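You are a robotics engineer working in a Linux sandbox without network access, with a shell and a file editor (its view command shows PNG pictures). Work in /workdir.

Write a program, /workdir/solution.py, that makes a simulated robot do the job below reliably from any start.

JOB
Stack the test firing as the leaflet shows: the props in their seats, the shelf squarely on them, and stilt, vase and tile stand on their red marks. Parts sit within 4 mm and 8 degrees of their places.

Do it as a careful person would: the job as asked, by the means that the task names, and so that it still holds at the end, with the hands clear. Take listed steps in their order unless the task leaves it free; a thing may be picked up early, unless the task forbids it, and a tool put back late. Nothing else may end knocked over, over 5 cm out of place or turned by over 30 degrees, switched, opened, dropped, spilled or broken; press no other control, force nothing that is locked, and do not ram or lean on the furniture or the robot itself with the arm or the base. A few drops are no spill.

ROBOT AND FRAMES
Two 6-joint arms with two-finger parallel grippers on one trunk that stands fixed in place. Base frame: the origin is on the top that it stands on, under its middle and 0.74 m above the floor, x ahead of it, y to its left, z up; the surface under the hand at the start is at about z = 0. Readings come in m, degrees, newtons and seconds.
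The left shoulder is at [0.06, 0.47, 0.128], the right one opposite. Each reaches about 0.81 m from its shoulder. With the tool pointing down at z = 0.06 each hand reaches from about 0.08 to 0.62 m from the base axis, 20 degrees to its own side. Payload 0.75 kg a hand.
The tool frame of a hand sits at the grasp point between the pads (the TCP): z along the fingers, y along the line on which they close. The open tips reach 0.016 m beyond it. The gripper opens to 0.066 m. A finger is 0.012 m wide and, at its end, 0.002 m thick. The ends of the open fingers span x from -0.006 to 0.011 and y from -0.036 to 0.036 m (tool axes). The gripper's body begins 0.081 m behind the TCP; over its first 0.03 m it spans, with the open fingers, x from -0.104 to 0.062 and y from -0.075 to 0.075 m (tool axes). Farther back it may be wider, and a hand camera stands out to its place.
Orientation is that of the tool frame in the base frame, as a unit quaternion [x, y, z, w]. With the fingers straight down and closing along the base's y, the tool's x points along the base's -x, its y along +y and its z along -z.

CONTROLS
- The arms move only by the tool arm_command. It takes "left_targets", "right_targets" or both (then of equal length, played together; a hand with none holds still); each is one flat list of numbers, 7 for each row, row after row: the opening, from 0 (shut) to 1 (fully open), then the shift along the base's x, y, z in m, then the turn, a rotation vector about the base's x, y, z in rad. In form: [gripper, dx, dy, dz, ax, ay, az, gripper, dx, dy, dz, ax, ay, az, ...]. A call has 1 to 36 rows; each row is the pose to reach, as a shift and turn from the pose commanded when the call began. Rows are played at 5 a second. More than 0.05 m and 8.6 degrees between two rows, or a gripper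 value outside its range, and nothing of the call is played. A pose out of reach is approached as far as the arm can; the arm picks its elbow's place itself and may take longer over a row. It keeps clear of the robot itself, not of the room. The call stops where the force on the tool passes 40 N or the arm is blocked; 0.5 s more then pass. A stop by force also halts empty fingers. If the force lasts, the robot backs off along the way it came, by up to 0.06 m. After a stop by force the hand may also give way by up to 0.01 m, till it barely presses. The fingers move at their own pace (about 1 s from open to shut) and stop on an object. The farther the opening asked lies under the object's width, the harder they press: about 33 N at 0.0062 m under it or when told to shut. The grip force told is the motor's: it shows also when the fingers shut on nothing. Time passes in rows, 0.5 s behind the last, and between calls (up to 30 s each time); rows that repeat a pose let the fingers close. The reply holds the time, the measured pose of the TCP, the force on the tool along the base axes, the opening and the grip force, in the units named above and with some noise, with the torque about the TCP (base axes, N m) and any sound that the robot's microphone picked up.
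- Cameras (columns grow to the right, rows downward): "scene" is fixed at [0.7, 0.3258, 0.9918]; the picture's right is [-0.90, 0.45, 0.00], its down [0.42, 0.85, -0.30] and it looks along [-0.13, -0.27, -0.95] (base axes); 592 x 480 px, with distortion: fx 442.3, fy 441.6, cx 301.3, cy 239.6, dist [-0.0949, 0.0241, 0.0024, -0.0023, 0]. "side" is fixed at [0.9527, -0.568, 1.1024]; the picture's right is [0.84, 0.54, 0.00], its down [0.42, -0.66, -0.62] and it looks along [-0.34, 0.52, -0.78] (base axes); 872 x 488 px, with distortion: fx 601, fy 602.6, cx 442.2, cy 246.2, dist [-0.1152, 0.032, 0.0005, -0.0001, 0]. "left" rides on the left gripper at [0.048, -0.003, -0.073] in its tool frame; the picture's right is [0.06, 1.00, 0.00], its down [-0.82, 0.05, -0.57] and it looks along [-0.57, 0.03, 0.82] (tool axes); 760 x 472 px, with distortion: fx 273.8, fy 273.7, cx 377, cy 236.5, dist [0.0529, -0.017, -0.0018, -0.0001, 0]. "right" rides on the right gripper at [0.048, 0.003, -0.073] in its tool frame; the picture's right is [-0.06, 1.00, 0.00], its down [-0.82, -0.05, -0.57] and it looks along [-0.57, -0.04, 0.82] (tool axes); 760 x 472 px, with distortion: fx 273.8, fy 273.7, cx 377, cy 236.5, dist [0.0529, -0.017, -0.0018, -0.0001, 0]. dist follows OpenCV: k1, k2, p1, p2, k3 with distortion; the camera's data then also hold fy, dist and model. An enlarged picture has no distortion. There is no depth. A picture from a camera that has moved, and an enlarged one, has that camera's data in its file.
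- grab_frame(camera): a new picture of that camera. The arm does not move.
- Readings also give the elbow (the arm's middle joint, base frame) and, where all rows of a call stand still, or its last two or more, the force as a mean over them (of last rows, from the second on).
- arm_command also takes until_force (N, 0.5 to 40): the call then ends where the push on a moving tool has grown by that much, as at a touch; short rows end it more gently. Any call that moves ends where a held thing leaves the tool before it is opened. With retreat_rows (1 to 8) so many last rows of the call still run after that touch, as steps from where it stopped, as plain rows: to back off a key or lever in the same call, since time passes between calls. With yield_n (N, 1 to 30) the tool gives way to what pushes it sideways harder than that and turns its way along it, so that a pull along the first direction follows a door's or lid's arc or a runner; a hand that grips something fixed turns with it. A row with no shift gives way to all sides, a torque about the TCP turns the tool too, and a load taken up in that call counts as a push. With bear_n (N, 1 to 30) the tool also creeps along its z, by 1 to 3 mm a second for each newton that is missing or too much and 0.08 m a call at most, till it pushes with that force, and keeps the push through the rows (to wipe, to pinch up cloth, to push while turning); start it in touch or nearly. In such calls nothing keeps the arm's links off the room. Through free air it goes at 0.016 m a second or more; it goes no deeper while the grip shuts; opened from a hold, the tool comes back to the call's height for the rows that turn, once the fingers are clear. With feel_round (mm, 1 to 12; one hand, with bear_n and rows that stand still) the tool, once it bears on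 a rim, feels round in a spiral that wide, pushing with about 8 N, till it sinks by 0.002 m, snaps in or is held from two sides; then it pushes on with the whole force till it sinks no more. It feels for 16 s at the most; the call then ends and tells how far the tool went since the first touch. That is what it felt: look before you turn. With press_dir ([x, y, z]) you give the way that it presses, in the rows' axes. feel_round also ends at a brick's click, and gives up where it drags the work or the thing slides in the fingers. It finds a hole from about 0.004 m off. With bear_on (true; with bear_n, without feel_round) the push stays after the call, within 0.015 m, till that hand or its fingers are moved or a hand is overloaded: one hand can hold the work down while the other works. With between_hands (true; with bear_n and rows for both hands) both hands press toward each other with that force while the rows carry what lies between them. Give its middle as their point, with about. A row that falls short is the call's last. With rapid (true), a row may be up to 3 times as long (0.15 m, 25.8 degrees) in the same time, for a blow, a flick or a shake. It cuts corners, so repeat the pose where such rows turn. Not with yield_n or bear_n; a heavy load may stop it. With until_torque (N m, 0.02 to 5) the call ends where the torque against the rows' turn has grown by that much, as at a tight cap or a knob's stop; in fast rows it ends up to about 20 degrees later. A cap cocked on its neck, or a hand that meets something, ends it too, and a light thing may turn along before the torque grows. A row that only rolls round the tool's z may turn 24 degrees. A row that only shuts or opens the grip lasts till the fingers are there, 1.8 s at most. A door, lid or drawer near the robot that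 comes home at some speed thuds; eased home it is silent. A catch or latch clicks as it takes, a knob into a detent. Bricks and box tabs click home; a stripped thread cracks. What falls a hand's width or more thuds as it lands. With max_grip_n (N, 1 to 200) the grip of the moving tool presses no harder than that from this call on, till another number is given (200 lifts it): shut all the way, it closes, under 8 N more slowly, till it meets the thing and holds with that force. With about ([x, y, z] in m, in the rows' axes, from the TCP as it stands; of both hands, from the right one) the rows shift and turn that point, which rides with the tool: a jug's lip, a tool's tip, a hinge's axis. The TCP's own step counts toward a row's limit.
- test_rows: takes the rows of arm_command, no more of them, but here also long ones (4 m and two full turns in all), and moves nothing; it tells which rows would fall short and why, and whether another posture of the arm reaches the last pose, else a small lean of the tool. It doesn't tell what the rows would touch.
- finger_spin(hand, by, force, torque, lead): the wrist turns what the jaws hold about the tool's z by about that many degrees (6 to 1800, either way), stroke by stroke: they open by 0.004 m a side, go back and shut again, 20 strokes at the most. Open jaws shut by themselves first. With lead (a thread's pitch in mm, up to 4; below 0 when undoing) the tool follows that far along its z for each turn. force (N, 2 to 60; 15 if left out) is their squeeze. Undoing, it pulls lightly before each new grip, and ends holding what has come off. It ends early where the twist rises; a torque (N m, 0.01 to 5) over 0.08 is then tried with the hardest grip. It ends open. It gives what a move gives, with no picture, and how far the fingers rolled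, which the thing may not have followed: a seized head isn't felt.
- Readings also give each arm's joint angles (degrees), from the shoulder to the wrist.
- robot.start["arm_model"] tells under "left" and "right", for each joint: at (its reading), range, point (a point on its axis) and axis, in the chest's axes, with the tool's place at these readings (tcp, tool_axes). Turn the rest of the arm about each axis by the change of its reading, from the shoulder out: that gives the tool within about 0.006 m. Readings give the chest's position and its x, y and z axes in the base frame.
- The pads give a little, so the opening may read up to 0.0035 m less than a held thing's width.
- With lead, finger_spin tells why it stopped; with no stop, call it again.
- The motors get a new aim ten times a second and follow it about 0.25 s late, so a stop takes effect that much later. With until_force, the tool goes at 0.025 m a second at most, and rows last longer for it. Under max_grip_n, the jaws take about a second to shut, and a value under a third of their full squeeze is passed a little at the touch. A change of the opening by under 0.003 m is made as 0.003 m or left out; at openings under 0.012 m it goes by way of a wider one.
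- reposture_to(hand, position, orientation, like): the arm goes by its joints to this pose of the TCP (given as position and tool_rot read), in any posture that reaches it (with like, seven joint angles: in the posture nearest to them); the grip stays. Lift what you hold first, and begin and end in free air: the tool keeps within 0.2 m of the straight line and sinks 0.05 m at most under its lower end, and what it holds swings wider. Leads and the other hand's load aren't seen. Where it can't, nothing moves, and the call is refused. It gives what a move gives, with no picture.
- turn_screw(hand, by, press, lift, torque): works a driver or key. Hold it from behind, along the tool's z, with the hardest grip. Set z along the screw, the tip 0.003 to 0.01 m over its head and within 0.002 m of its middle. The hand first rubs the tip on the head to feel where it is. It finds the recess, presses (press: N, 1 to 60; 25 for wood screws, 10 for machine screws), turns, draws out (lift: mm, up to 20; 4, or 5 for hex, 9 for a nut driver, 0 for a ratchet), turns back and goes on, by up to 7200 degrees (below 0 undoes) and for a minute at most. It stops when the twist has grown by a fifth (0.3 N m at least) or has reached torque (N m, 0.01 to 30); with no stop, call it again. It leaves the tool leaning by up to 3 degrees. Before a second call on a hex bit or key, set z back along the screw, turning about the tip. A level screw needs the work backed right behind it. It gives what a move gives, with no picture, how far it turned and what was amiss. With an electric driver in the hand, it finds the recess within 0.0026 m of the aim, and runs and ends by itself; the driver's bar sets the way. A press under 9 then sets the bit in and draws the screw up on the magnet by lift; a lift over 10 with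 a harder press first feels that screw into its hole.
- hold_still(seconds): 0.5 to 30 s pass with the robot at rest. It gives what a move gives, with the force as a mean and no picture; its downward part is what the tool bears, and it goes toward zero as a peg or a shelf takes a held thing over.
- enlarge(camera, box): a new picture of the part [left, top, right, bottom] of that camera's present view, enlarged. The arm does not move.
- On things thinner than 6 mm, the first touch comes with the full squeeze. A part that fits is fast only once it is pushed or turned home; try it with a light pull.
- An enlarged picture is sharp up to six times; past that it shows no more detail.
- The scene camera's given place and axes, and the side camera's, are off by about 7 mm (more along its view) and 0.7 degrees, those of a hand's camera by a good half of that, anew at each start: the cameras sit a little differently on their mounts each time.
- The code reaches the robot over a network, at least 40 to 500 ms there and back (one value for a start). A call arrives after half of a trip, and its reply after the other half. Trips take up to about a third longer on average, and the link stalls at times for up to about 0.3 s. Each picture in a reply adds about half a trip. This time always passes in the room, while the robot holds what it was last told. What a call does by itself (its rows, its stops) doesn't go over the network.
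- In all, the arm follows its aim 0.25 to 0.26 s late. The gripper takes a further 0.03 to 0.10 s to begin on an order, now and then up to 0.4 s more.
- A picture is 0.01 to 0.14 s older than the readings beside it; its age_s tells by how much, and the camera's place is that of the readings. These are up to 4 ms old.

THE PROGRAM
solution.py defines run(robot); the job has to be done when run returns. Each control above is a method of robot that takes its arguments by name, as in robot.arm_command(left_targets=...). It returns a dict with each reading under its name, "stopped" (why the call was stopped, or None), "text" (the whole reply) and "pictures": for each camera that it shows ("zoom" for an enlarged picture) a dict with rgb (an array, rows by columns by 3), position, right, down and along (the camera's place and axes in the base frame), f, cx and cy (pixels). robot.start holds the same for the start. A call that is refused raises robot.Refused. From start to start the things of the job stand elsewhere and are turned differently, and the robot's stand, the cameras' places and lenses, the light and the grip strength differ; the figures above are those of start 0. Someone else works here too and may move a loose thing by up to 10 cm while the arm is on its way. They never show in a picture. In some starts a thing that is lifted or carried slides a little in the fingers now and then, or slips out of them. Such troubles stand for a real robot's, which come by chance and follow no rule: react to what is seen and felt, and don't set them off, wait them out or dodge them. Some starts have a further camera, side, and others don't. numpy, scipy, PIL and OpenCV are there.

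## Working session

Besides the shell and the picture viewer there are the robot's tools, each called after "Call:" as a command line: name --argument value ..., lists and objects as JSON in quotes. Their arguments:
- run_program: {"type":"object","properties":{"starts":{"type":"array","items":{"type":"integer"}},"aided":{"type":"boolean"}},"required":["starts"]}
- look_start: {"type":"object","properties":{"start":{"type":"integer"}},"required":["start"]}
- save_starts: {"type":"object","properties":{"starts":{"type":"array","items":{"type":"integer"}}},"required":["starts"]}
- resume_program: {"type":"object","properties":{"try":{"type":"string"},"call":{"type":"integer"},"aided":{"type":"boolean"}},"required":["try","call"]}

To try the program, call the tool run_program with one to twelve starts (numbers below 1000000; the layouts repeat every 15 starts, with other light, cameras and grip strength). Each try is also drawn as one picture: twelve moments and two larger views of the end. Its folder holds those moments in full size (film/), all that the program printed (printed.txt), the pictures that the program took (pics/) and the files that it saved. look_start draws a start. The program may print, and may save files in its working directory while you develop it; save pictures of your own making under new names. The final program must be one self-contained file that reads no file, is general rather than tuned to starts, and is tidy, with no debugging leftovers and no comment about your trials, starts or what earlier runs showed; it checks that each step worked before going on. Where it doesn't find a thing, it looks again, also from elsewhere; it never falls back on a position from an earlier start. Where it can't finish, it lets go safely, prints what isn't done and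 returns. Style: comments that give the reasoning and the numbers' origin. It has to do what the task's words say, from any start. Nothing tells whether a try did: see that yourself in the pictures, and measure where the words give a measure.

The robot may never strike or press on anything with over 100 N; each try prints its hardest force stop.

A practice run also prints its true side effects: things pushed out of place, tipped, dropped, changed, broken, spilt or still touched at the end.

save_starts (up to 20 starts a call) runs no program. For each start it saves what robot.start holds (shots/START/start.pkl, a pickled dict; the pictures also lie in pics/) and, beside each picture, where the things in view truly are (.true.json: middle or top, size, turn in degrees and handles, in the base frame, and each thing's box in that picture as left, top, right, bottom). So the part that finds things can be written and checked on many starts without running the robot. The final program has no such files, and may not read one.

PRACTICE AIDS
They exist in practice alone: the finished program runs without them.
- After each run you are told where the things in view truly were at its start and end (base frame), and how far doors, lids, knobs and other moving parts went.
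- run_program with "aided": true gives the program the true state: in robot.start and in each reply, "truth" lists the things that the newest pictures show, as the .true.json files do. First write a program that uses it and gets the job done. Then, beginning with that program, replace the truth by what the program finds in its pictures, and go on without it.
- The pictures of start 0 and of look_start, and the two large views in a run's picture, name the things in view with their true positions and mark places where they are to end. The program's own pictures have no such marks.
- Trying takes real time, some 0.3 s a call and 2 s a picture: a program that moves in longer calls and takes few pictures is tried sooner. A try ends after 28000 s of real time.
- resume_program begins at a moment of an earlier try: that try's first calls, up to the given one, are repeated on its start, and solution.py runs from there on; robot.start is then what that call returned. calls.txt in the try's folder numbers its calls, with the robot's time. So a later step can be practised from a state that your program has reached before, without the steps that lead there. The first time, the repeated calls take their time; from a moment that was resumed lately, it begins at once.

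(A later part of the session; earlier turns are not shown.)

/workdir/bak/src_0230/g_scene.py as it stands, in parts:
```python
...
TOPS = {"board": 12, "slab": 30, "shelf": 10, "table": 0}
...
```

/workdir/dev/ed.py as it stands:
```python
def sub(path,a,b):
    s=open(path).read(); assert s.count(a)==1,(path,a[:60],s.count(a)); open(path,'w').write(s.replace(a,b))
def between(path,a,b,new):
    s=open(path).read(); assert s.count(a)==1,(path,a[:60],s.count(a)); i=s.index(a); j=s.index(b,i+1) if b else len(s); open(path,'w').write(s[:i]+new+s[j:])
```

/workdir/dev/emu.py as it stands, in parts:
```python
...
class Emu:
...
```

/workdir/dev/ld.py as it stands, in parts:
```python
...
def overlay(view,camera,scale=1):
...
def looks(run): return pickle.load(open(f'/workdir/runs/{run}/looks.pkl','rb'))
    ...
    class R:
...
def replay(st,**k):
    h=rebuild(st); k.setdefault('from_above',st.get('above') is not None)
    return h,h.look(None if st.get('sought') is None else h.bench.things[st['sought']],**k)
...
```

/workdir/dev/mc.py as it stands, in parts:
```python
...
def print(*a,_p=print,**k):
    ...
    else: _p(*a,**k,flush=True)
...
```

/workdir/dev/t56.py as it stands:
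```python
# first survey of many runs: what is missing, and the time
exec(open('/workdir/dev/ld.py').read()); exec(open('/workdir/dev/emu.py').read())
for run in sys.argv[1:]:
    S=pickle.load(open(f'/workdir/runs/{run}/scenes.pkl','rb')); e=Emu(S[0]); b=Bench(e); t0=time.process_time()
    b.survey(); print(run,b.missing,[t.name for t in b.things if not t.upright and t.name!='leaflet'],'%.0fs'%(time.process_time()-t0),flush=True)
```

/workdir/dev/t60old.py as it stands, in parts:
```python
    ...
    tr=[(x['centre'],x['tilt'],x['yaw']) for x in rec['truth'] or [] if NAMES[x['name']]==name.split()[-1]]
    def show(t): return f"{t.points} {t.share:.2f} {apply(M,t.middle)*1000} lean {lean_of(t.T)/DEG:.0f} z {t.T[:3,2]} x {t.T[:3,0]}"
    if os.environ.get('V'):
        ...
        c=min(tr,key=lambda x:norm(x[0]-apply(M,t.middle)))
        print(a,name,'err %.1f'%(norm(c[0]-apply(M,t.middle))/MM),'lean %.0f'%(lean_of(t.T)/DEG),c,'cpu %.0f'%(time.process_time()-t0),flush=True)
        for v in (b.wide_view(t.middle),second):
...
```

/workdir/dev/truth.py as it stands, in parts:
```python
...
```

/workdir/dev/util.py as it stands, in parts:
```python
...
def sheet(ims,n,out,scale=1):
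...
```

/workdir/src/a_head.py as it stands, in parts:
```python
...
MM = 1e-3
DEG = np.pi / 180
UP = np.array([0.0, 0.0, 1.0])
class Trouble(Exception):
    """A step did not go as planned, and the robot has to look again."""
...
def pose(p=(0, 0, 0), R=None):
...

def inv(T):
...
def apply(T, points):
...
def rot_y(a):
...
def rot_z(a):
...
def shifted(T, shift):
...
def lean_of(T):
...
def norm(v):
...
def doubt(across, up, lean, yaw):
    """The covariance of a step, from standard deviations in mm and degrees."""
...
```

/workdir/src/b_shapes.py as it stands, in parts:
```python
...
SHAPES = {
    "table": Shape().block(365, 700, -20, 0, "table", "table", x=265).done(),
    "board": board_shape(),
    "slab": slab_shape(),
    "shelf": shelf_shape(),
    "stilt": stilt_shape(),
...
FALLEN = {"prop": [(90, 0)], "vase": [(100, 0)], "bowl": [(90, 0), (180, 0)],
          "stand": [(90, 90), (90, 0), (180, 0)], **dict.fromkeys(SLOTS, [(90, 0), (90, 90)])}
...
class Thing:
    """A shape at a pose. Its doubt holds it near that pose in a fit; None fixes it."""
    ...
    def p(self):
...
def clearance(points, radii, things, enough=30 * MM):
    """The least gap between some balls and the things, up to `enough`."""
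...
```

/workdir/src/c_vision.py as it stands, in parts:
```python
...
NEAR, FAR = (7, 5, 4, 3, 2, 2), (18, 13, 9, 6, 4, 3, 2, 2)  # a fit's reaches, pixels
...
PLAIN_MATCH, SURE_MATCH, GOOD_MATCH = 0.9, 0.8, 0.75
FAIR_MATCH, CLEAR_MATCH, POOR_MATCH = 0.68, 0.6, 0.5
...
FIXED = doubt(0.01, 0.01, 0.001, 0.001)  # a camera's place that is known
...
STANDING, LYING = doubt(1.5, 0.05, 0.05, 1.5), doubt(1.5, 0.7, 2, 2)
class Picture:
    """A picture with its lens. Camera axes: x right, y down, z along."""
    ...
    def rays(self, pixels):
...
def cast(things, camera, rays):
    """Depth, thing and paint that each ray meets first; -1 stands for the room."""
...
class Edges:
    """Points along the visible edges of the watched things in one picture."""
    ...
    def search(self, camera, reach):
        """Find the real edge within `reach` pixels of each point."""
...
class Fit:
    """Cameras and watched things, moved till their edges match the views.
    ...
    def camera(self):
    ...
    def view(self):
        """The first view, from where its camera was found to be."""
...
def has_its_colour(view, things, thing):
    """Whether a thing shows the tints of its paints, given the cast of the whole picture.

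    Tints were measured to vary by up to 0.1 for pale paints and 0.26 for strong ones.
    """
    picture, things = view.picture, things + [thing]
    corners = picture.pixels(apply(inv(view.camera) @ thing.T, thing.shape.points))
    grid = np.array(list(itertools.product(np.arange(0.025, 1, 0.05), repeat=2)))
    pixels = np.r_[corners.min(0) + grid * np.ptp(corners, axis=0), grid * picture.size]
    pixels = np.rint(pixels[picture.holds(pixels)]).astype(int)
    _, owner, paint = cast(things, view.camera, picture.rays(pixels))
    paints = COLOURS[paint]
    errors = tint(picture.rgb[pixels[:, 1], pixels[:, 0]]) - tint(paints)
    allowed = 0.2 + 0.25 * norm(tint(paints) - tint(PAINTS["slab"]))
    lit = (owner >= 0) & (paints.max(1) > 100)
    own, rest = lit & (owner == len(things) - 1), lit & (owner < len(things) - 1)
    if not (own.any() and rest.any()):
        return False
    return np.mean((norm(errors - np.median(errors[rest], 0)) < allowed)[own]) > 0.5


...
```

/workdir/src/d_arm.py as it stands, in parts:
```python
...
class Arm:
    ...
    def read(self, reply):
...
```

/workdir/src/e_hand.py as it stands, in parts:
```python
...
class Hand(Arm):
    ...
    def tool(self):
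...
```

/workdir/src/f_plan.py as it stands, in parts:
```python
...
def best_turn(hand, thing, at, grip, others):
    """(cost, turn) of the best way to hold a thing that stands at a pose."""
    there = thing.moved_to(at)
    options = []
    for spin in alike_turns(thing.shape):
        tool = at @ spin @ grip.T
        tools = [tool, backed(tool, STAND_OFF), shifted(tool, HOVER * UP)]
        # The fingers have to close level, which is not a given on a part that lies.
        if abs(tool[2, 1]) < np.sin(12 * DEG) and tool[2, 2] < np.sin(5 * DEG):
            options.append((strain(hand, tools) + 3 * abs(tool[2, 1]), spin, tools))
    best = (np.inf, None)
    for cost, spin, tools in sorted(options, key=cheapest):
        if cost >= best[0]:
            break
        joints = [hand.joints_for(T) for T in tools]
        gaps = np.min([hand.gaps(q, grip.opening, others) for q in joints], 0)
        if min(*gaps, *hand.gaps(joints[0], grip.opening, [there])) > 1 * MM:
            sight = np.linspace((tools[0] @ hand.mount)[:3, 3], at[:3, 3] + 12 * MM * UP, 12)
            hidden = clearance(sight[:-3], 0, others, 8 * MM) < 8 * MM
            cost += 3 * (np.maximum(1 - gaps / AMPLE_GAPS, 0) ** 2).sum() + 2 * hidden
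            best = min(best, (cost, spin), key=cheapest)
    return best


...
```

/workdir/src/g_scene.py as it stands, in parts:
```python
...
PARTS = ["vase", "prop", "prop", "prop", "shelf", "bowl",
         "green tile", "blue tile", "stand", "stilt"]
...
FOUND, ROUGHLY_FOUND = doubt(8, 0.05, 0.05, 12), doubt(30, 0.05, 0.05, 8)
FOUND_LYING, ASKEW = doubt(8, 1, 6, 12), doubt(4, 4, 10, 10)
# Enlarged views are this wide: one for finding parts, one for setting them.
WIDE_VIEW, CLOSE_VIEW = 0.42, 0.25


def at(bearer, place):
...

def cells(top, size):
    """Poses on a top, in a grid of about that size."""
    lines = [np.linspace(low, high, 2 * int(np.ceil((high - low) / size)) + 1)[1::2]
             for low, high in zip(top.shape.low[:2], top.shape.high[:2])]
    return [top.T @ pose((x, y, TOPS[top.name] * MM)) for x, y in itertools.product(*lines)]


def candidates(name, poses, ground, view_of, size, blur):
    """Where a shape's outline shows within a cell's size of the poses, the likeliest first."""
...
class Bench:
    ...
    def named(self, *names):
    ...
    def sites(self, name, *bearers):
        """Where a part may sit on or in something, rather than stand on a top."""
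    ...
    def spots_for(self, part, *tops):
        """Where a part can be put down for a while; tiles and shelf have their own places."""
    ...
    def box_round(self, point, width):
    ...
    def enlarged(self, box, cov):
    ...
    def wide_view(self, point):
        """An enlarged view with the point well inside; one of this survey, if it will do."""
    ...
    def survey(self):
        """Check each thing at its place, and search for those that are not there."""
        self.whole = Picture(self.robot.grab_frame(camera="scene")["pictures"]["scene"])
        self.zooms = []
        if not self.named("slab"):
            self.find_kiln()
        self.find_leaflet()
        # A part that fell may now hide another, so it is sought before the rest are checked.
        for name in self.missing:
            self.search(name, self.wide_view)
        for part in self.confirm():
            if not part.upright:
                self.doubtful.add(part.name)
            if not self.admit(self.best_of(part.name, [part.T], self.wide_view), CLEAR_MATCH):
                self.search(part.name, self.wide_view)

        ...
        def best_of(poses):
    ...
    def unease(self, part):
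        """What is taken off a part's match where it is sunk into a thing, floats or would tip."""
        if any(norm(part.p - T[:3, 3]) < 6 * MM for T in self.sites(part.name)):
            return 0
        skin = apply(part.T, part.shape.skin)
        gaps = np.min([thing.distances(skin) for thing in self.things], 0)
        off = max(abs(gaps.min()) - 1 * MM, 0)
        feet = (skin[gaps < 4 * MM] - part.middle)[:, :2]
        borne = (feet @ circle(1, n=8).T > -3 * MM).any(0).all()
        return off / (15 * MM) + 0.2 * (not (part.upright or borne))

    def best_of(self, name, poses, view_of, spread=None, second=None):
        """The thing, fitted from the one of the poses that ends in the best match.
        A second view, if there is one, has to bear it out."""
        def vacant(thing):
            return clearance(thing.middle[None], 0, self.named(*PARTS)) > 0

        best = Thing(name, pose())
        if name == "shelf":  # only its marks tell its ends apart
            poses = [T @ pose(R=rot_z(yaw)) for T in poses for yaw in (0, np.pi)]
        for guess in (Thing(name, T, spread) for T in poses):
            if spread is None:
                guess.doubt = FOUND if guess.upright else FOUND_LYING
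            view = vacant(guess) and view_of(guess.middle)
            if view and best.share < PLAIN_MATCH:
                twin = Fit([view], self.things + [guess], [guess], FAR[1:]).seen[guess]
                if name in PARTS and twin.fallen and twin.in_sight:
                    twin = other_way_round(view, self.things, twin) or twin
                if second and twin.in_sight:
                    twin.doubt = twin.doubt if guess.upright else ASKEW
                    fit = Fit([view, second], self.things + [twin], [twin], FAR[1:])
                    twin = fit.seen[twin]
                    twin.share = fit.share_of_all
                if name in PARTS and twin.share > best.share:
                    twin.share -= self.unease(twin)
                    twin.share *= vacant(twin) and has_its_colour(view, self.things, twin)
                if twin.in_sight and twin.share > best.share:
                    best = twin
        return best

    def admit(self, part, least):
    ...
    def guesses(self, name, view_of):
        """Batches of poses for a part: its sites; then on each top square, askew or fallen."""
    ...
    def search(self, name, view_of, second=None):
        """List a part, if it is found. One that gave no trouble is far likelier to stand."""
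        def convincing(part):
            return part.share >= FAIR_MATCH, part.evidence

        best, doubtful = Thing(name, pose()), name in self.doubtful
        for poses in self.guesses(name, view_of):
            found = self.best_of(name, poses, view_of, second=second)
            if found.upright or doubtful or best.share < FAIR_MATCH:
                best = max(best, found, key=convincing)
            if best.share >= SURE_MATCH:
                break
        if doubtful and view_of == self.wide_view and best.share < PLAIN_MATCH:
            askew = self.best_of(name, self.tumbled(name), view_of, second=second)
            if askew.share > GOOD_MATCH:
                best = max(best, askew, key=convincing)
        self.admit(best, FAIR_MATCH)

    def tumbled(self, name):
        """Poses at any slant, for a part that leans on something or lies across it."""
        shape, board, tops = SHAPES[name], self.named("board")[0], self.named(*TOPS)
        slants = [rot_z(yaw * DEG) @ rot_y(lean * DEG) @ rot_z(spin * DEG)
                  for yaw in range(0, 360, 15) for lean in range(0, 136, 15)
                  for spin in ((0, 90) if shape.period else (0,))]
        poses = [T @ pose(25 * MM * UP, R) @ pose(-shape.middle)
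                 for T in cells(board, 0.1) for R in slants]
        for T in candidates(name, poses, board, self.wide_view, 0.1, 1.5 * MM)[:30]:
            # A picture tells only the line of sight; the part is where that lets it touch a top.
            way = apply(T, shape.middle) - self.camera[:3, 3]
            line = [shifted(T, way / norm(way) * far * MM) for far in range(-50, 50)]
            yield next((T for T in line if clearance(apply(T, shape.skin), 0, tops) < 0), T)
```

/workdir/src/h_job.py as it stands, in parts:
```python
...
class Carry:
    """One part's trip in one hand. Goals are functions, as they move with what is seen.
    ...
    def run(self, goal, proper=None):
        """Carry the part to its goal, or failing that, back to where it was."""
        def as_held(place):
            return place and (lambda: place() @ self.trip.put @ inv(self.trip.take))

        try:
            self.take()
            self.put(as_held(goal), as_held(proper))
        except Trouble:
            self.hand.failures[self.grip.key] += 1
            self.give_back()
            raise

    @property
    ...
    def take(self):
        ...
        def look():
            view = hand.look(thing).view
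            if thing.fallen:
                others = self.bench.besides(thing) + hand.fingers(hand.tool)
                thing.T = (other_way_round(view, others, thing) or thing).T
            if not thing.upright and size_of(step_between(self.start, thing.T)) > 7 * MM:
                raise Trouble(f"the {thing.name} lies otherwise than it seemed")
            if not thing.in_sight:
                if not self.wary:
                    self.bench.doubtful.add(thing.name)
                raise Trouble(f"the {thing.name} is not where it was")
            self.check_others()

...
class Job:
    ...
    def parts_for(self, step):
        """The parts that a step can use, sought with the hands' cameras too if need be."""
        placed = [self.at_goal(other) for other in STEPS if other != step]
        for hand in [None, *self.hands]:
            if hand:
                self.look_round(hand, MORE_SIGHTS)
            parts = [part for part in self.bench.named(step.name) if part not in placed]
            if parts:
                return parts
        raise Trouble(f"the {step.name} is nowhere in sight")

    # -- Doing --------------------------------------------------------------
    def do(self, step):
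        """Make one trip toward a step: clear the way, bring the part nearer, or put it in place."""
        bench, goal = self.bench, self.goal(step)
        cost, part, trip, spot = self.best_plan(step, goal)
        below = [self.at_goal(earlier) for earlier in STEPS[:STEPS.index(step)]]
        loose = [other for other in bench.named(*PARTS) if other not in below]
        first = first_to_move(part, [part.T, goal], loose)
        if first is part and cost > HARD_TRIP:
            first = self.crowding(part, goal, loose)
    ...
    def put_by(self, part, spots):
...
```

```bash
cd /workdir; cat dev/drop.py dev/dropjob.py dev/dropcycle.py; for d in runs/040_* runs/038_*; do echo $d; grep -h DROPPED $d/trace.txt | cut -c1-200; tail -3 $d/printed.txt | cut -c1-100; done
```

```text
# development only: let parts go during their first travel
DROP={}   # name -> row
_travel=Hand.travel
def travel(h,q):
    if not (h.held and DROP.get(h.held.name)): return _travel(h,q)
    row=DROP[h.held.name].pop(0); spy=h.robot; real=spy.__getattr__('arm_command'); name=h.held.name; w=h.width
    def cmd(**kw):
        (key,v),=kw.items(); v=np.reshape(v,(-1,7))[:row+3].copy(); v[row:,0]=min((w+0.012)/0.066,1); r=real(**{key:v.ravel().tolist()})
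        return {**r,'stopped':'dev drop'}
    spy.arm_command=cmd
    try: _travel(h,q)
    except Trouble:
        del spy.__dict__['arm_command']; z=h.held.p[2]; h.play([h.aimed]*8); spy.grab_frame(camera='scene')
        ts=[t for t in spy.truth if NAMES[t['name']]==name.split()[-1]]
        say(f"DROPPED {name} row {row} z {z:.3f} "+' '.join(f"{np.array(t['centre']).round(3).tolist()} y{t['yaw']} t{t['tilt']}" for t in ts)); raise
Hand.travel=travel
_jr=Job.run
def _dj(job):
    rng=np.random.default_rng(int(abs(job.bench.robot.start['left_position'][0])*1e5))
    for n in ['stand',rng.choice(['green tile','blue tile']),*rng.choice(['vase','prop','bowl','stilt','shelf'],2,replace=False)]: DROP[n]=[int(rng.integers(4,13))]
    say('PLAN',DROP); _jr(job)
Job.run=_dj
traced(Job,'inspect',lambda j,p:(lambda:f"INSPECT {p.name} "+' '.join(f"{round(lean_of(t.T)/DEG)} {true_of(j.hands[0],t)};" for t in j.bench.named(p.name))))
def _only(job):
    rng=np.random.default_rng(int(abs(job.bench.robot.start['left_position'][0])*1e5)); b=job.bench
    job.take_stock(); res=[]
    for name in ['blue tile','green tile','stand','blue tile','green tile','vase']:
        try:
            parts=[p for p in b.named(name) if p.upright]
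            trips=[best_trip(job.hands,p,p.T,at(b.named('slab')[0],(40,0,100)),b.besides(p)) for p in parts]
            trip=min(trips,key=lambda t:t.cost,default=None)
            if not trip or not trip.hand: say('SKIP',name); continue
            DROP[name]=[int(rng.integers(5,13))]; c=Carry(trip,False); FOCUS[0]=trip.thing; h=trip.hand
            try:
                c.take(); h.travel(h.joints_for(c.over(lambda:at(b.named('slab')[0],(40,0,100))@trip.put@inv(trip.take),HOVER)))
            except Trouble: c.give_back()
        except Trouble: pass
        ok=False
        for attempt in range(7):
            try:
                job.take_stock()
                if not b.named(name): job.look_round(job.hands[1],MORE_SIGHTS)
                if not b.named(name): continue
                part=b.named(name)[0]
                if part.upright and (name not in SLOTS or any(norm(part.p-T[:3,3])<0.004 for T in b.sites(name))): ok=True; break
                cost,trip,spot=job.pick_up(part) if part.fallen else job.put_by(part,b.spots_for(part,'board'))
                if cost==np.inf: say('TROUBLE no plan',name); break
                Carry(trip,attempt==0).run(lambda:spot)
            except Trouble: pass
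        ts=[(t['tilt']) for t in b.robot.truth if NAMES[t['name']]==name.split()[-1]]
        say('RESULT',name,ok,attempt,ts); res.append(f'{name} {ok} {attempt}')
    print(res)
Job.run=_only
runs/040_start0
DROPPED prop row 7 z 0.097 [0.54, -0.205, 0.044] y90.0 t0 [0.528, -0.143, 0.044] y90.0 t0 [0.533, -0.083, 0.044] y85.0 t0
DROPPED vase row 7 z 0.130 [0.385, -0.2, 0.047] y107.0 t0
Not done: the green tile on the stand.
Not done: the blue tile on the stand.
looks 85 real 841 cpu 180
runs/040_start1
DROPPED stilt row 7 z 0.095 [0.537, 0.251, 0.019] y96.0 t0
DROPPED shelf row 11 z 0.136 [0.429, 0.257, 0.047] y90.0 t0
DROPPED stand row 10 z 0.140 [0.466, -0.091, 0.021] y88.0 t0
Not done: the green tile on the stand.
Not done: the blue tile on the stand.
looks 92 real 1324 cpu 321
runs/040_start10
DROPPED stilt row 9 z 0.100 [0.522, 0.112, 0.019] y99.0 t0
DROPPED shelf row 11 z 0.142 [0.426, 0.158, 0.047] y90.0 t0
DROPPED stand row 10 z 0.143 [0.468, -0.184, 0.021] y91.0 t0
DROPPED green tile row 9 z 0.132 [0.37, -0.16, 0.042] y90.0 t0 [0.393, -0.2, 0.037] y92.0 t0
Looking again, since the right arm stopped: stopped in row 20 (right hand): the held thing left the 
Looking again, since the right arm stopped: dev drop.
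looks 110 real 1251 cpu 261
runs/040_start11
DROPPED bowl row 9 z 0.098 [0.539, 0.341, 0.03] y86.0 t0
DROPPED shelf row 8 z 0.135 [0.409, 0.305, 0.047] y90.0 t0
DROPPED stand row 6 z 0.135 [0.457, -0.108, 0.021] y90.0 t0
DROPPED blue tile row 8 z 0.147 [0.346, -0.068, 0.025] y92.0 t112 [0.477, 0.107, 0.142] y90.0 t0
Looking again, since the blue tile is not where it was.
Not done: the blue tile on the stand.
looks 125 real 1351 cpu 279
runs/040_start13
DROPPED stilt row 9 z 0.099 [0.535, 0.241, 0.019] y92.0 t0
DROPPED prop row 10 z 0.097 [0.54, -0.205, 0.044] y90.0 t0 [0.528, -0.143, 0.044] y90.0 t0 [0.488, -0.047, 0.044] y101.0 t0
DROPPED stand row 4 z 0.133 [0.46, -0.109, 0.021] y89.0 t0
DROPPED green tile row 8 z 0.141 [0.37, -0.06, 0.042] y90.0 t0 [0.329, -0.104, 0.016] y90.0 t90
Looking again, since the right arm stopped: dev drop.
Looking again, since the left arm stopped: dev drop.
looks 138 real 1837 cpu 571
runs/040_start4
DROPPED prop row 12 z 0.091 [0.54, -0.205, 0.044] y90.0 t0 [0.528, -0.143, 0.044] y90.0 t0 [0.47, -0.048, 0.044] y104.0 t0
DROPPED shelf row 10 z 0.136 [0.423, 0.272, 0.047] y90.0 t0
DROPPED stand row 6 z 0.133 [0.459, -0.109, 0.021] y89.0 t0
DROPPED blue tile row 8 z 0.149 [0.345, -0.047, 0.025] y93.0 t111 [0.477, 0.108, 0.142] y91.0 t0
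Looking again, since the right arm stopped: dev drop.
Looking again, since the right arm stopped: dev drop.
looks 141 real 1596 cpu 392
runs/040_start6
DROPPED stilt row 12 z 0.099 [0.535, 0.246, 0.019] y74.0 t0
DROPPED bowl row 11 z 0.095 [0.537, 0.313, 0.03] y107.0 t0
DROPPED stand row 9 z 0.136 [0.46, -0.11, 0.021] y87.0 t0
DROPPED green tile row 9 z 0.124 [0.37, -0.06, 0.042] y90.0 t0 [0.409, -0.038, 0.016] y-177.0 t90
Looking again, since the left arm stopped: dev drop.
Looking again, since the green tile is not where it was.
looks 148 real 1690 cpu 430
runs/040_start8
DROPPED stilt row 9 z 0.088 [0.537, 0.245, 0.019] y105.0 t0
DROPPED prop row 10 z 0.094 [0.54, -0.205, 0.044] y90.0 t0 [0.528, -0.143, 0.044] y90.0 t0 [0.488, -0.043, 0.044] y104.0 t0
DROPPED stand row 4 z 0.133 [0.46, -0.108, 0.021] y89.0 t0
DROPPED green tile row 8 z 0.121 [0.37, -0.06, 0.042] y90.0 t0 [0.412, -0.105, 0.016] y91.0 t90
Looking again, since the right arm stopped: dev drop.
Looking again, since the right arm stopped: dev drop.
looks 131 real 1407 cpu 332
runs/038_start10
DROPPED shelf row 10 z 0.142 [0.427, 0.155, 0.047] y90.0 t0
DROPPED vase row 8 z 0.113 [0.393, -0.29, 0.047] y90.0 t0
DROPPED green tile row 5 z 0.108 [0.37, -0.16, 0.042] y90.0 t0 [0.371, -0.248, 0.036] y-90.0 t121
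Not done: the green tile on the stand.
Not done: the blue tile on the stand.
looks 120 real 1267 cpu 418
runs/038_start2
DROPPED bowl row 10 z 0.097 [0.536, 0.304, 0.03] y77.0 t0
DROPPED prop row 11 z 0.090 [0.54, -0.205, 0.044] y90.0 t0 [0.528, -0.143, 0.044] y90.0 t0 [0.5, -0.129, 0.024] y179.0 t90
DROPPED green tile row 4 z 0.096 [0.37, -0.06, 0.042] y90.0 t0 [0.361, -0.109, 0.051] y90.0 t0
Not done: the green tile on the stand.
Not done: the blue tile on the stand.
looks 106 real 1204 cpu 392
runs/038_start3
DROPPED stilt row 9 z 0.099 [0.538, 0.249, 0.019] y82.0 t0
DROPPED stand row 9 z 0.138 [0.461, -0.104, 0.021] y88.0 t0
DROPPED green tile row 6 z 0.125 [0.37, -0.06, 0.042] y90.0 t0 [0.29, -0.094, 0.004] y89.0 t90
Not done: the green tile on the stand.
Not done: the blue tile on the stand.
looks 93 real 1189 cpu 400
runs/038_start5
DROPPED bowl row 6 z 0.093 [0.538, 0.346, 0.03] y92.0 t0
DROPPED shelf row 8 z 0.134 [0.409, 0.309, 0.047] y91.0 t0
DROPPED green tile row 10 z 0.144 [0.37, -0.06, 0.042] y90.0 t0 [0.389, -0.05, 0.037] y88.0 t0
DROPPED blue tile row 7 z 0.143 [0.354, -0.027, 0.016] y-82.0 t90 [0.476, 0.106, 0.142] y-90.0 t0
Looking again, since the left arm stopped: dev drop.
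Looking again, since the right arm stopped: dev drop.
looks 139 real 1075 cpu 255
runs/038_start7
DROPPED prop row 9 z 0.097 [0.54, -0.205, 0.044] y90.0 t0 [0.528, -0.143, 0.044] y90.0 t0 [0.494, -0.108, 0.024] y3.0 t90
Not done: the green tile on the stand.
Not done: the blue tile on the stand.
looks 52 real 708 cpu 283
runs/038_start9
DROPPED bowl row 3 z 0.097 [0.541, 0.345, 0.03] y93.0 t0
DROPPED vase row 11 z 0.134 [0.428, -0.205, 0.034] y-6.0 t100
DROPPED green tile row 9 z 0.131 [0.37, -0.06, 0.042] y90.0 t0 [0.493, -0.076, 0.016] y132.0 t90
Not done: the green tile on the stand.
Not done: the blue tile on the stand.
looks 95 real 1107 cpu 346
```

```bash
cd /workdir; cat > dev/t64.py <<'E'
# RUN:survey - the things as that survey left them, drawn on its first zoom
exec(open('/workdir/dev/ld.py').read()); exec(open('/workdir/dev/emu.py').read()); ims=[]
for a in sys.argv[1:]:
    run,k=a.split(':'); rec=pickle.load(open(f'/workdir/runs/{run}/scenes.pkl','rb'))[int(k)]
    b=Bench(Emu(rec)); b.camera=rec['camera']; b.things=[Thing(n,T.copy(),STANDING if n in PARTS else None) for n,T in rec['after']]; b.whole=Picture(b.robot.pic)
    v=b.enlarged(b.box_round(at(b.named('slab')[0],(0,40,40))[:3,3],0.36),FIXED); e=Edges(v,v.camera,b.things,b.named(*PARTS)); e.search(v.camera,3); ims.append(overlay(e,v.camera,1.5))
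    M=pose((0.435,0.09,0.012))@inv(b.named('slab')[0].T)
    print(a,[(t.name,(apply(M,t.middle)*1000).round().tolist(),round(lean_of(t.T)/DEG)) for t in b.named(*PARTS) if not t.upright])
sheet(ims,2,'/workdir/v/a.png')
E
python dev/t64.py 042_start84:6 042_start84:7
```

```text
042_start84:6 [('bowl', [441.0, 48.0, 60.0], 178)]
042_start84:7 [('bowl', [440.0, 48.0, 60.0], 177)]
```

View /workdir/v/a.png

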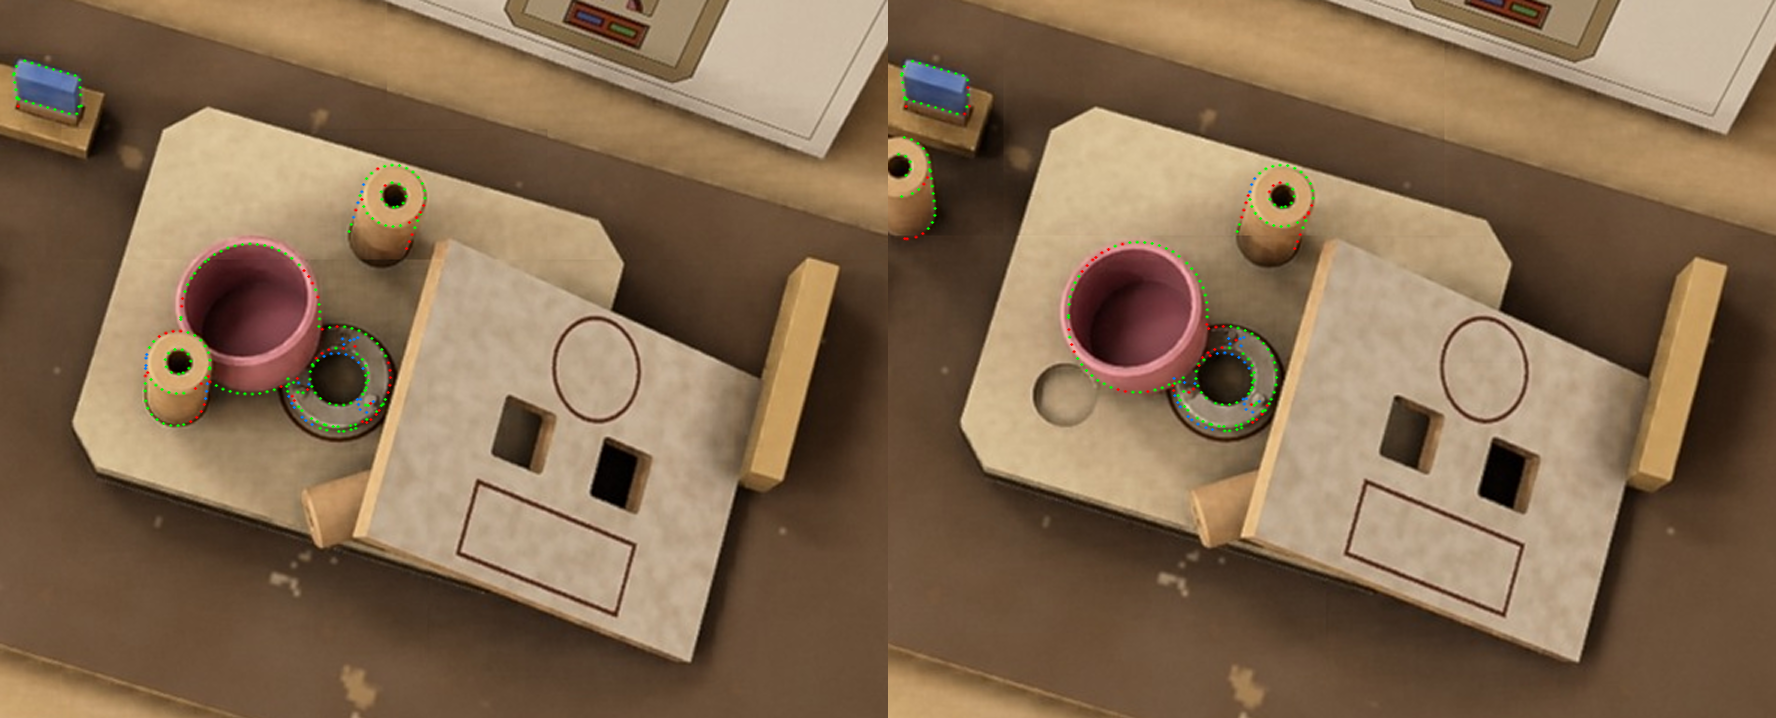

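```bash
cd /workdir; cat > dev/t65.py <<'E'
# RUN:survey:name[:look] - search for one part in a recorded survey, with the best fits of each batch
exec(open('/workdir/dev/ld.py').read()); exec(open('/workdir/dev/emu.py').read()); ims=[]
for a in sys.argv[1:]:
    run,k,name,*l=a.split(':'); rec=pickle.load(open(f'/workdir/runs/{run}/scenes.pkl','rb'))[int(k)]
    b=Bench(Emu(rec)); b.camera=rec['camera']; b.things=[Thing(n,T.copy(),STANDING if n in PARTS else None) for n,T in rec['after']]; b.whole=Picture(b.robot.pic)
    M=pose((0.435,0.09,0.012))@inv(b.named('slab')[0].T); t0=time.process_time()
    def show(t): return f"{t.points} {t.share:.2f} {apply(M,t.middle)*1000} lean {lean_of(t.T)/DEG:.0f} z {t.T[:3,2]} x {t.T[:3,0]}"
    print(a,'live',[show(t) for t in b.named(name)])
    drop=os.environ.get('DROP','').split(',')
    b.things=[t for t in b.things if (t.name!=name or name=='prop' and t.upright) and t.name not in drop]; b.doubtful={name}; n0=len(b.things)
    second=replay(looks(run)[int(l[0])])[1].view._replace(cov=doubt(0.7,0.7,0.05,0.05)) if l else None
    _b=b.best_of
    def bo(name,poses,*x,**k):
        poses=list(poses); r=sorted([(i,_b(name,[T],*x,**k)) for i,T in enumerate(poses)],key=lambda p:-p[1].share)
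        for i,t in r[:3]:
            if t.share: print('    ',len(poses),i,show(t),'un %.2f'%b.unease(t),flush=True)
        return _b(name,poses,*x,**k)
    if os.environ.get('V'): b.best_of=bo
    b.search(name,b.wide_view,second)
    for t in b.things[n0:]:
        print(a,'->',show(t),'cpu %.0f'%(time.process_time()-t0),flush=True)
        v=b.wide_view(t.middle); e=Edges(v,v.camera,b.things,[t]); e.search(v.camera,3); ims.append(overlay(e,v.camera,1.3))
if ims: sheet(ims,2,os.environ.get('OUT','/workdir/v/a.png'))
E
export OMP_NUM_THREADS=1; (V=1 OUT=/tmp/x.png python dev/t65.py 042_start84:7:bowl > /tmp/a.txt 2>&1 &) ; V=1 python dev/t65.py 042_start84:7:shelf; cat /tmp/a.txt
```

```text
042_start84:7:shelf live ['0 0.00 [201.93 -21.26   5.04] lean 0 z [-0.  0.  1.] x [ 1.   -0.04  0.  ]']
     8 2 79 0.91 [212.03 189.66   5.05] lean 0 z [-0. -0.  1.] x [ 1.   -0.04  0.  ] un 0.00
     8 7 81 0.89 [201.86 -18.83   5.04] lean 0 z [-0.  0.  1.] x [ 1.   -0.04  0.  ] un 0.00
     8 6 79 0.89 [209.87 145.36   5.04] lean 0 z [-0.  0.  1.] x [ 1.   -0.04  0.  ] un 0.00
042_start84:7:shelf -> 0 0.00 [212.03 189.66   5.05] lean 0 z [-0. -0.  1.] x [ 1.   -0.04  0.  ] cpu 27
042_start84:7:bowl live ['0 0.00 [440.36  48.02  60.21] lean 177 z [ 0.01  0.04 -1.  ] x [-0.49 -0.87 -0.04]']
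     1 0 43 0.57 [441.92  48.58  60.  ] lean 177 z [-0.06  0.02 -1.  ] x [ 0.51 -0.86 -0.04] un 0.08
```

```bash
cd /workdir; cat > dev/t62.py <<'E'
# RUN:survey:name:x:y:z - the ranks of the tumbled candidates near a point, and their fits
exec(open('/workdir/dev/ld.py').read()); exec(open('/workdir/dev/emu.py').read())
for a in sys.argv[1:]:
    run,k,name,*p=a.split(':'); rec=pickle.load(open(f'/workdir/runs/{run}/scenes.pkl','rb'))[int(k)]
    b=Bench(Emu(rec)); b.camera=rec['camera']; b.things=[Thing(n,T.copy(),STANDING if n in PARTS else None) for n,T in rec['after']]
    drop=os.environ.get('DROP','').split(',')
    b.things=[t for t in b.things if (t.name!=name or name=='prop' and t.upright) and t.name not in drop]; b.doubtful={name}
    b.whole=Picture(b.robot.pic); M=pose((0.435,0.09,0.012))@inv(b.named('slab')[0].T); t0=time.process_time()
    for i,T in enumerate(b.tumbled(name)):
        g=Thing(name,T,FOUND_LYING); d=norm(apply(M,g.middle)/MM-np.array(p,float))
        if d>35: print(i,'far %.0f'%d,'lean %.0f'%(lean_of(T)/DEG),end='; '); continue
        v=b.wide_view(g.middle); t=Fit([v],b.things+[g],[g],FAR[1:]).seen[g]
        print('\n',i,'d %.0f lean %.0f'%(d,lean_of(T)/DEG),apply(M,g.middle)*1000,'1v %d %.2f un %.2f'%(t.points,t.share,b.unease(t)),has_its_colour(v,b.things,t),apply(M,t.middle)*1000,'lean %.0f'%(lean_of(t.T)/DEG),t.T[:3,2])
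    print('cpu',time.process_time()-t0)
E
export OMP_NUM_THREADS=1; (DROP=shelf python dev/t62.py 042_start84:7:bowl:445:49:65 > /tmp/a.txt 2>&1 &) ; DROP=bowl python dev/t62.py 042_start84:7:shelf:459:187:52; cat /tmp/a.txt
```

```text
0 far 132 lean 75; 1 far 108 lean 105; 2 far 147 lean 75; 3 far 118 lean 75; 4 far 111 lean 105; 5 far 118 lean 105; 6 far 101 lean 105; 7 far 88 lean 105; 
 8 d 6 lean 30 [459.51 184.92  57.33] 1v 361 0.52 un 0.36 True [459.17 184.32  57.61] lean 24 [-0.02  0.41  0.91]
9 far 87 lean 105; 10 far 127 lean 105; 11 far 124 lean 90; 12 far 183 lean 90; 13 far 134 lean 90; 14 far 125 lean 105; 15 far 155 lean 120; 16 far 147 lean 120; 17 far 163 lean 105; 18 far 88 lean 120; 19 far 103 lean 120; 20 far 115 lean 105; 21 far 129 lean 105; 22 far 111 lean 90; 23 far 112 lean 90; 24 far 444 lean 120; 25 far 81 lean 120; 26 far 205 lean 120; 27 far 176 lean 120; 28 far 444 lean 120; 29 far 111 lean 120; cpu 93.188116929

 0 d 2 lean 15 [442.63  48.26  65.11] 1v 101 0.86 un 0.07 True [445.2   50.01  64.99] lean 16 [-0.03 -0.28  0.96]

 1 d 7 lean 15 [442.01  42.98  65.21] 1v 101 0.36 un 0.21 True [438.47  41.09  63.97] lean 26 [0     9 0 97 0.81 [445.36  49.92  65.06] lean 16 z [-0.04 -0.27  0.96] x [-0.24 -0.93 -0.27] un 0.07
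     9 3 97 0.76 [444.93  50.13  64.93] lean 16 z [-0.02 -0.28  0.96] x [ 0.49 -0.84 -0.24] un 0.09
     9 7 54 0.63 [451.18  52.    74.58] lean 136 z [-0.63 -0.31 -0.72] x [ 0.63  0.35 -0.7 ] un 0.00
042_start84:7:bowl -> 0 0.00 [445.36  49.92  65.06] lean 16 z [-0.04 -0.27  0.96] x [-0.24 -0.93 -0.27] cpu 89
```

```bash
cd /workdir; python - <<'E'
import sys; sys.path.insert(0,'dev')
from ed import *
g='src/g_scene.py'
sub(g,'''FOUND_LYING, ASKEW = doubt(8, 1, 6, 12), doubt(4, 4, 10, 10)
''','''FOUND_LYING, ASKEW = doubt(8, 1, 6, 12), doubt(4, 4, 10, 10)
# The shelf may lie on hidden things, but is large enough to show its own height and slant.
SHELF_ASKEW = doubt(20, 40, 15, 12)
''')
sub(g,'''            if not part.upright:
                self.doubtful.add(part.name)
            if not self.admit(''','''            if self.doubtful or not part.upright:  # what fell may have knocked it
                self.doubtful.add(part.name)
            if not self.admit(''')
sub(g,'''        if any(norm(part.p - T[:3, 3]) < 6 * MM for T in self.sites(part.name)):
            return 0
''','''        at_site = any(norm(part.p - T[:3, 3]) < 6 * MM for T in self.sites(part.name))
        if at_site or part.doubt is SHELF_ASKEW:
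            return 0
''')
sub(g,'''                    twin.doubt = twin.doubt if guess.upright else ASKEW
''','''                    twin.doubt = ASKEW if guess.doubt is FOUND_LYING else guess.doubt
''')
between(g,'        best, doubtful = Thing(name, pose()), name in self.doubtful','    def tumbled(','''        best = Thing(name, pose())
        for poses in self.guesses(name, view_of):
            found = self.best_of(name, poses, view_of, second=second)
            if found.upright or name in self.doubtful or best.share < FAIR_MATCH:
                best = max(best, found, key=convincing)
            if best.share >= SURE_MATCH:
                break
        if not best.upright:
            self.doubtful.add(name)
        if name in self.doubtful and view_of == self.wide_view and best.share < PLAIN_MATCH:
            spread = SHELF_ASKEW if name == "shelf" else None
            askew = self.best_of(name, self.tumbled(name), view_of, spread, second)
            if askew.share > GOOD_MATCH:
                best = max(best, askew, key=convincing)
        self.admit(best, FAIR_MATCH)

''')
between(g,'    def tumbled(',None,'''    def tumbled(self, name):
        """Poses at any slant, for a part that leans on something or lies across it.
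        Nothing there could hold it up to more than 0.1 m."""
        shape, board, tops = SHAPES[name], self.named("board")[0], self.named(*TOPS)
        slants = [rot_z(yaw * DEG) @ rot_y(lean * DEG) @ rot_z(spin * DEG)
                  for yaw in range(0, 360, 15) for lean in range(0, 136, 15)
                  for spin in ((0, 90) if shape.period else (0,))]
        poses = [T @ pose(max(25 * MM, shape.radius / 2) * UP, R) @ pose(-shape.middle)
                 for T in cells(board, 0.1) for R in slants if np.ptp(shape.points @ R[2]) < 0.1]
        blur = max(1.5 * MM, shape.radius / 30)
        for T in candidates(name, poses, board, self.wide_view, 0.1, blur)[:30]:
            # A picture tells only the line of sight; the part is where that lets it touch a top.
            way = apply(T, shape.middle) - self.camera[:3, 3]
            line = [shifted(T, way / norm(way) * far * MM) for far in range(-50, 50)]
            yield next((T for T in line if clearance(apply(T, shape.skin), 0, tops) < 0), T)


''')
c='src/c_vision.py'
sub(c,'''    """Whether a thing shows the tints of its paints, given the cast of the whole picture.
''','''    """Whether a third or more of a thing is in view, and shows the tints of its paints,
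    given the cast of the whole picture.
''')
sub(c,'''    _, owner, paint = cast(things, view.camera, picture.rays(pixels))
''','''    _, owner, paint = cast(things, view.camera, picture.rays(pixels))
    whole = np.sum(cast([thing], view.camera, picture.rays(pixels))[1] == 0)
''')
sub(c,'''    if not (own.any() and rest.any()):
''','''    if not (own.any() and rest.any()) or np.sum(owner == len(things) - 1) < whole / 3:
''')
h='src/h_job.py'
sub(h,'''            self.hand.failures[self.grip.key] += 1
''','''            self.hand.failures[self.grip.key] += 1
            if not (self.hand.held or self.wary and self.thing.upright):
                self.bench.doubtful.add(self.thing.name)
''')
sub(h,'''                if not self.wary:
                    self.bench.doubtful.add(thing.name)
''','')
sub(h,'''            if parts:
                return parts
        raise Trouble(f"the {step.name} is nowhere in sight")
''','''            if parts:
                return parts
        self.clear_shelf_away()
        raise Trouble(f"the {step.name} is nowhere in sight")

    def clear_shelf_away(self):
        """A shelf that has fallen may hide other parts, so it goes back on its rests."""
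        for shelf in self.bench.named("shelf"):
            if all(norm(shelf.p - T[:3, 3]) > 10 * MM for T in self.bench.sites("shelf")):
                _, trip, spot = self.put_by(shelf, self.bench.spots_for(shelf))
                if trip and trip.hand:
                    Carry(trip, wary=False).run(lambda: spot)
''')
f='src/f_plan.py'
sub(f,'''        # The fingers have to close level, which is not a given on a part that lies.
        if abs(tool[2, 1]) < np.sin(12 * DEG) and tool[2, 2] < np.sin(5 * DEG):
''','''        # The fingers close as level as the part lets them, and never point upward.
        slant = 35 * DEG if thing.shape.period else 12 * DEG
        if abs(tool[2, 1]) < np.sin(slant) and tool[2, 2] < np.sin(5 * DEG):
''')
E
tail -c 300 src/g_scene.py; export OMP_NUM_THREADS=1;  (DROP=bowl python dev/t62.py 042_start84:7:shelf:459:187:52 > /tmp/a.txt 2>&1 &);  DROP=bowl V=1 python dev/t65.py 042_start84:7:shelf; cat /tmp/a.txt
```

```text
ne of sight; the part is where that lets it touch a top.
            way = apply(T, shape.middle) - self.camera[:3, 3]
            line = [shifted(T, way / norm(way) * far * MM) for far in range(-50, 50)]
            yield next((T for T in line if clearance(apply(T, shape.skin), 0, tops) < 0), T)


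042_start84:7:shelf live ['0 0.00 [201.93 -21.26   5.04] lean 0 z [-0.  0.  1.] x [ 1.   -0.04  0.  ]']
     30 16 21 0.90 [558.54 459.7   47.04] lean 135 z [-0.02 -0.7  -0.71] x [ 0.04 -0.71  0.7 ] un 0.00
     30 8 70 0.79 [480.05  72.97  43.69] lean 132 z [ 0.74 -0.04 -0.67] x [0.67 0.07 0.74] un 0.00
     30 0 348 0.78 [457.96 187.58  51.29] lean 27 z [-0.    0.45  0.89] x [ 1.    0.01 -0.01] un 0.00
042_start84:7:shelf -> 0 0.00 [558.54 459.7   47.04] lean 135 z [-0.02 -0.7  -0.71] x [ 0.04 -0.71  0.7 ] cpu 96

 0 d 5 lean 30 [459.58 186.78  56.7 ] 1v 345 0.47 un 0.35 True [459.09 185.31  56.81] lean 25 [-0.02  0.42  0.91]

 1 d 17 lean 15 [463.24 191.75  67.34] 1v 359 0.42 un 0.24 True [461.93 191.56  67.57] lean 11 [-0.06  0.18  0.98]
2 far 126 lean 135; 3 far 43 lean 135; 4 far 119 lean 135; 5 far 119 lean 135; 
 6 d 27 lean 15 [441.36 174.02  67.33] 1v 340 0.24 un 0.40 True [439.48 174.62  67.42] lean 14 [-0.2  -0.13  0.97]
7 far 37 lean 30; 8 far 42 lean 135; 9 far 186 lean 135; 10 far 155 lean 135; 11 far 84 lean 135; 12 far 131 lean 135; 13 far 44 lean 135; 14 far 60 lean 135; 
 15 d 30 lean 30 [438.68 166.77  60.7 ] 1v 374 0.30 un 0.24 True [438.2  165.63  60.93] lean 25 [-0.01  0.42  0.91]
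16 far 198 lean 135; 17 far 133 lean 135; 18 far 104 lean 135; 19 far 143 lean 135; 20 far 154 lean 135; 21 far 166 lean 135; 22 far 55 lean 135; 23 far 140 lean 135; 24 far 188 lean 135; 25 far 212 lean 135; 26 far 58 lean 135; 27 far 169 lean 135; 28 far 178 lean 135; 29 far 119 lean 45; cpu 19.432229727
```

```bash
cd /workdir; python - <<'E'
import sys; sys.path.insert(0,'dev')
from ed import *
g='src/g_scene.py'
sub(g,'''        """Poses at any slant, for a part that leans on something or lies across it.
        Nothing there could hold it up to more than 0.1 m."""
''','''        """Poses at any slant, for a part that leans on something or lies across it."""
''')
sub(g,'''        slants = [rot_z(yaw * DEG) @ rot_y(lean * DEG) @ rot_z(spin * DEG)
                  for yaw in range(0, 360, 15) for lean in range(0, 136, 15)
''','''        steepest = 135 if name in FALLEN else 45  # flat parts do not fall over
        slants = [rot_z(yaw * DEG) @ rot_y(lean * DEG) @ rot_z(spin * DEG)
                  for yaw in range(0, 360, 15) for lean in range(0, steepest + 1, 15)
''')
sub(g,''' for R in slants if np.ptp(shape.points @ R[2]) < 0.1]''',''' for R in slants]''')
sub(g,'''        def convincing(part):
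            return part.share >= FAIR_MATCH, part.evidence

''','')
sub(g,'''def cells(top, size):''','''def convincing(part):
    """The rank of a fit: among those that match well enough, more edges count."""
    return part.share >= FAIR_MATCH, part.evidence


def cells(top, size):''')
sub(g,'''                if name in PARTS and twin.share > best.share:
''','''                if name in PARTS and convincing(twin) > convincing(best):
''')
sub(g,'''                if twin.in_sight and twin.share > best.share:
                    best = twin
''','''                if twin.in_sight:
                    best = max(best, twin, key=convincing)
''')
E
export OMP_NUM_THREADS=1; (python dev/t56.py $(ls runs | grep -E '^(037|038|042)_') > /tmp/a.txt 2>&1 &);  DROP=bowl V=1 python dev/t65.py 042_start84:7:shelf;  python dev/t56.py $(ls runs | grep -E '^(039|040)_') > /tmp/b.txt 2>&1; sleep 30; cat /tmp/a.txt /tmp/b.txt | grep -v '\[\] \[\] [0-9]\{1,2\}s' ; wc -l /tmp/a.txt /tmp/b.txt
```

```text
042_start84:7:shelf live ['0 0.00 [201.93 -21.26   5.04] lean 0 z [-0.  0.  1.] x [ 1.   -0.04  0.  ]']
     30 23 51 1.00 [279.51  73.03  65.4 ] lean 53 z [-0.8   0.04  0.6 ] x [0.6  0.01 0.8 ] un 0.00
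     30 26 50 1.00 [277.7   34.68  65.63] lean 53 z [-0.8   0.04  0.6 ] x [0.6  0.01 0.8 ] un 0.00
     30 0 348 0.78 [457.96 187.58  51.29] lean 27 z [-0.    0.45  0.89] x [ 1.    0.01 -0.01] un 0.00
042_start84:7:shelf -> 0 0.00 [457.96 187.58  51.29] lean 27 z [-0.    0.45  0.89] x [ 1.    0.01 -0.01] cpu 97
Still running in the background as job /tmp/bash_jobs.1000/599b41768a92 (pid 12209).
```

```bash
cd /workdir; cat /tmp/bash_jobs.1000/599b41768a92/stdout | tail -12; sleep 100;  cat /tmp/a.txt /tmp/b.txt | awk '{print $NF}' | tr '\n' ' '; grep -v '\[\] \[\]' /tmp/a.txt /tmp/b.txt
```

```text
042_start84:7:shelf live ['0 0.00 [201.93 -21.26   5.04] lean 0 z [-0.  0.  1.] x [ 1.   -0.04  0.  ]']
     30 23 51 1.00 [279.51  73.03  65.4 ] lean 53 z [-0.8   0.04  0.6 ] x [0.6  0.01 0.8 ] un 0.00
     30 26 50 1.00 [277.7   34.68  65.63] lean 53 z [-0.8   0.04  0.6 ] x [0.6  0.01 0.8 ] un 0.00
     30 0 348 0.78 [457.96 187.58  51.29] lean 27 z [-0.    0.45  0.89] x [ 1.    0.01 -0.01] un 0.00
042_start84:7:shelf -> 0 0.00 [457.96 187.58  51.29] lean 27 z [-0.    0.45  0.89] x [ 1.    0.01 -0.01] cpu 97
039_start66 ['vase'] [] 34s
  30 /tmp/a.txt
  20 /tmp/b.txt
  50 total
11s 9s 11s 10s 34s 10s 12s 11s 11s 13s 83s 8s 12s 12s 12s 11s 9s 10s 32s 11s 11s 10s 33s 25s 80s 13s 11s 11s 12s 14s 11s 11s 12s 8s 83s 68s 34s 80s 10s 11s 11s 9s 11s 11s 25s 11s 14s 7s 12s 11s /tmp/b.txt:039_start66 ['vase'] [] 34s
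```

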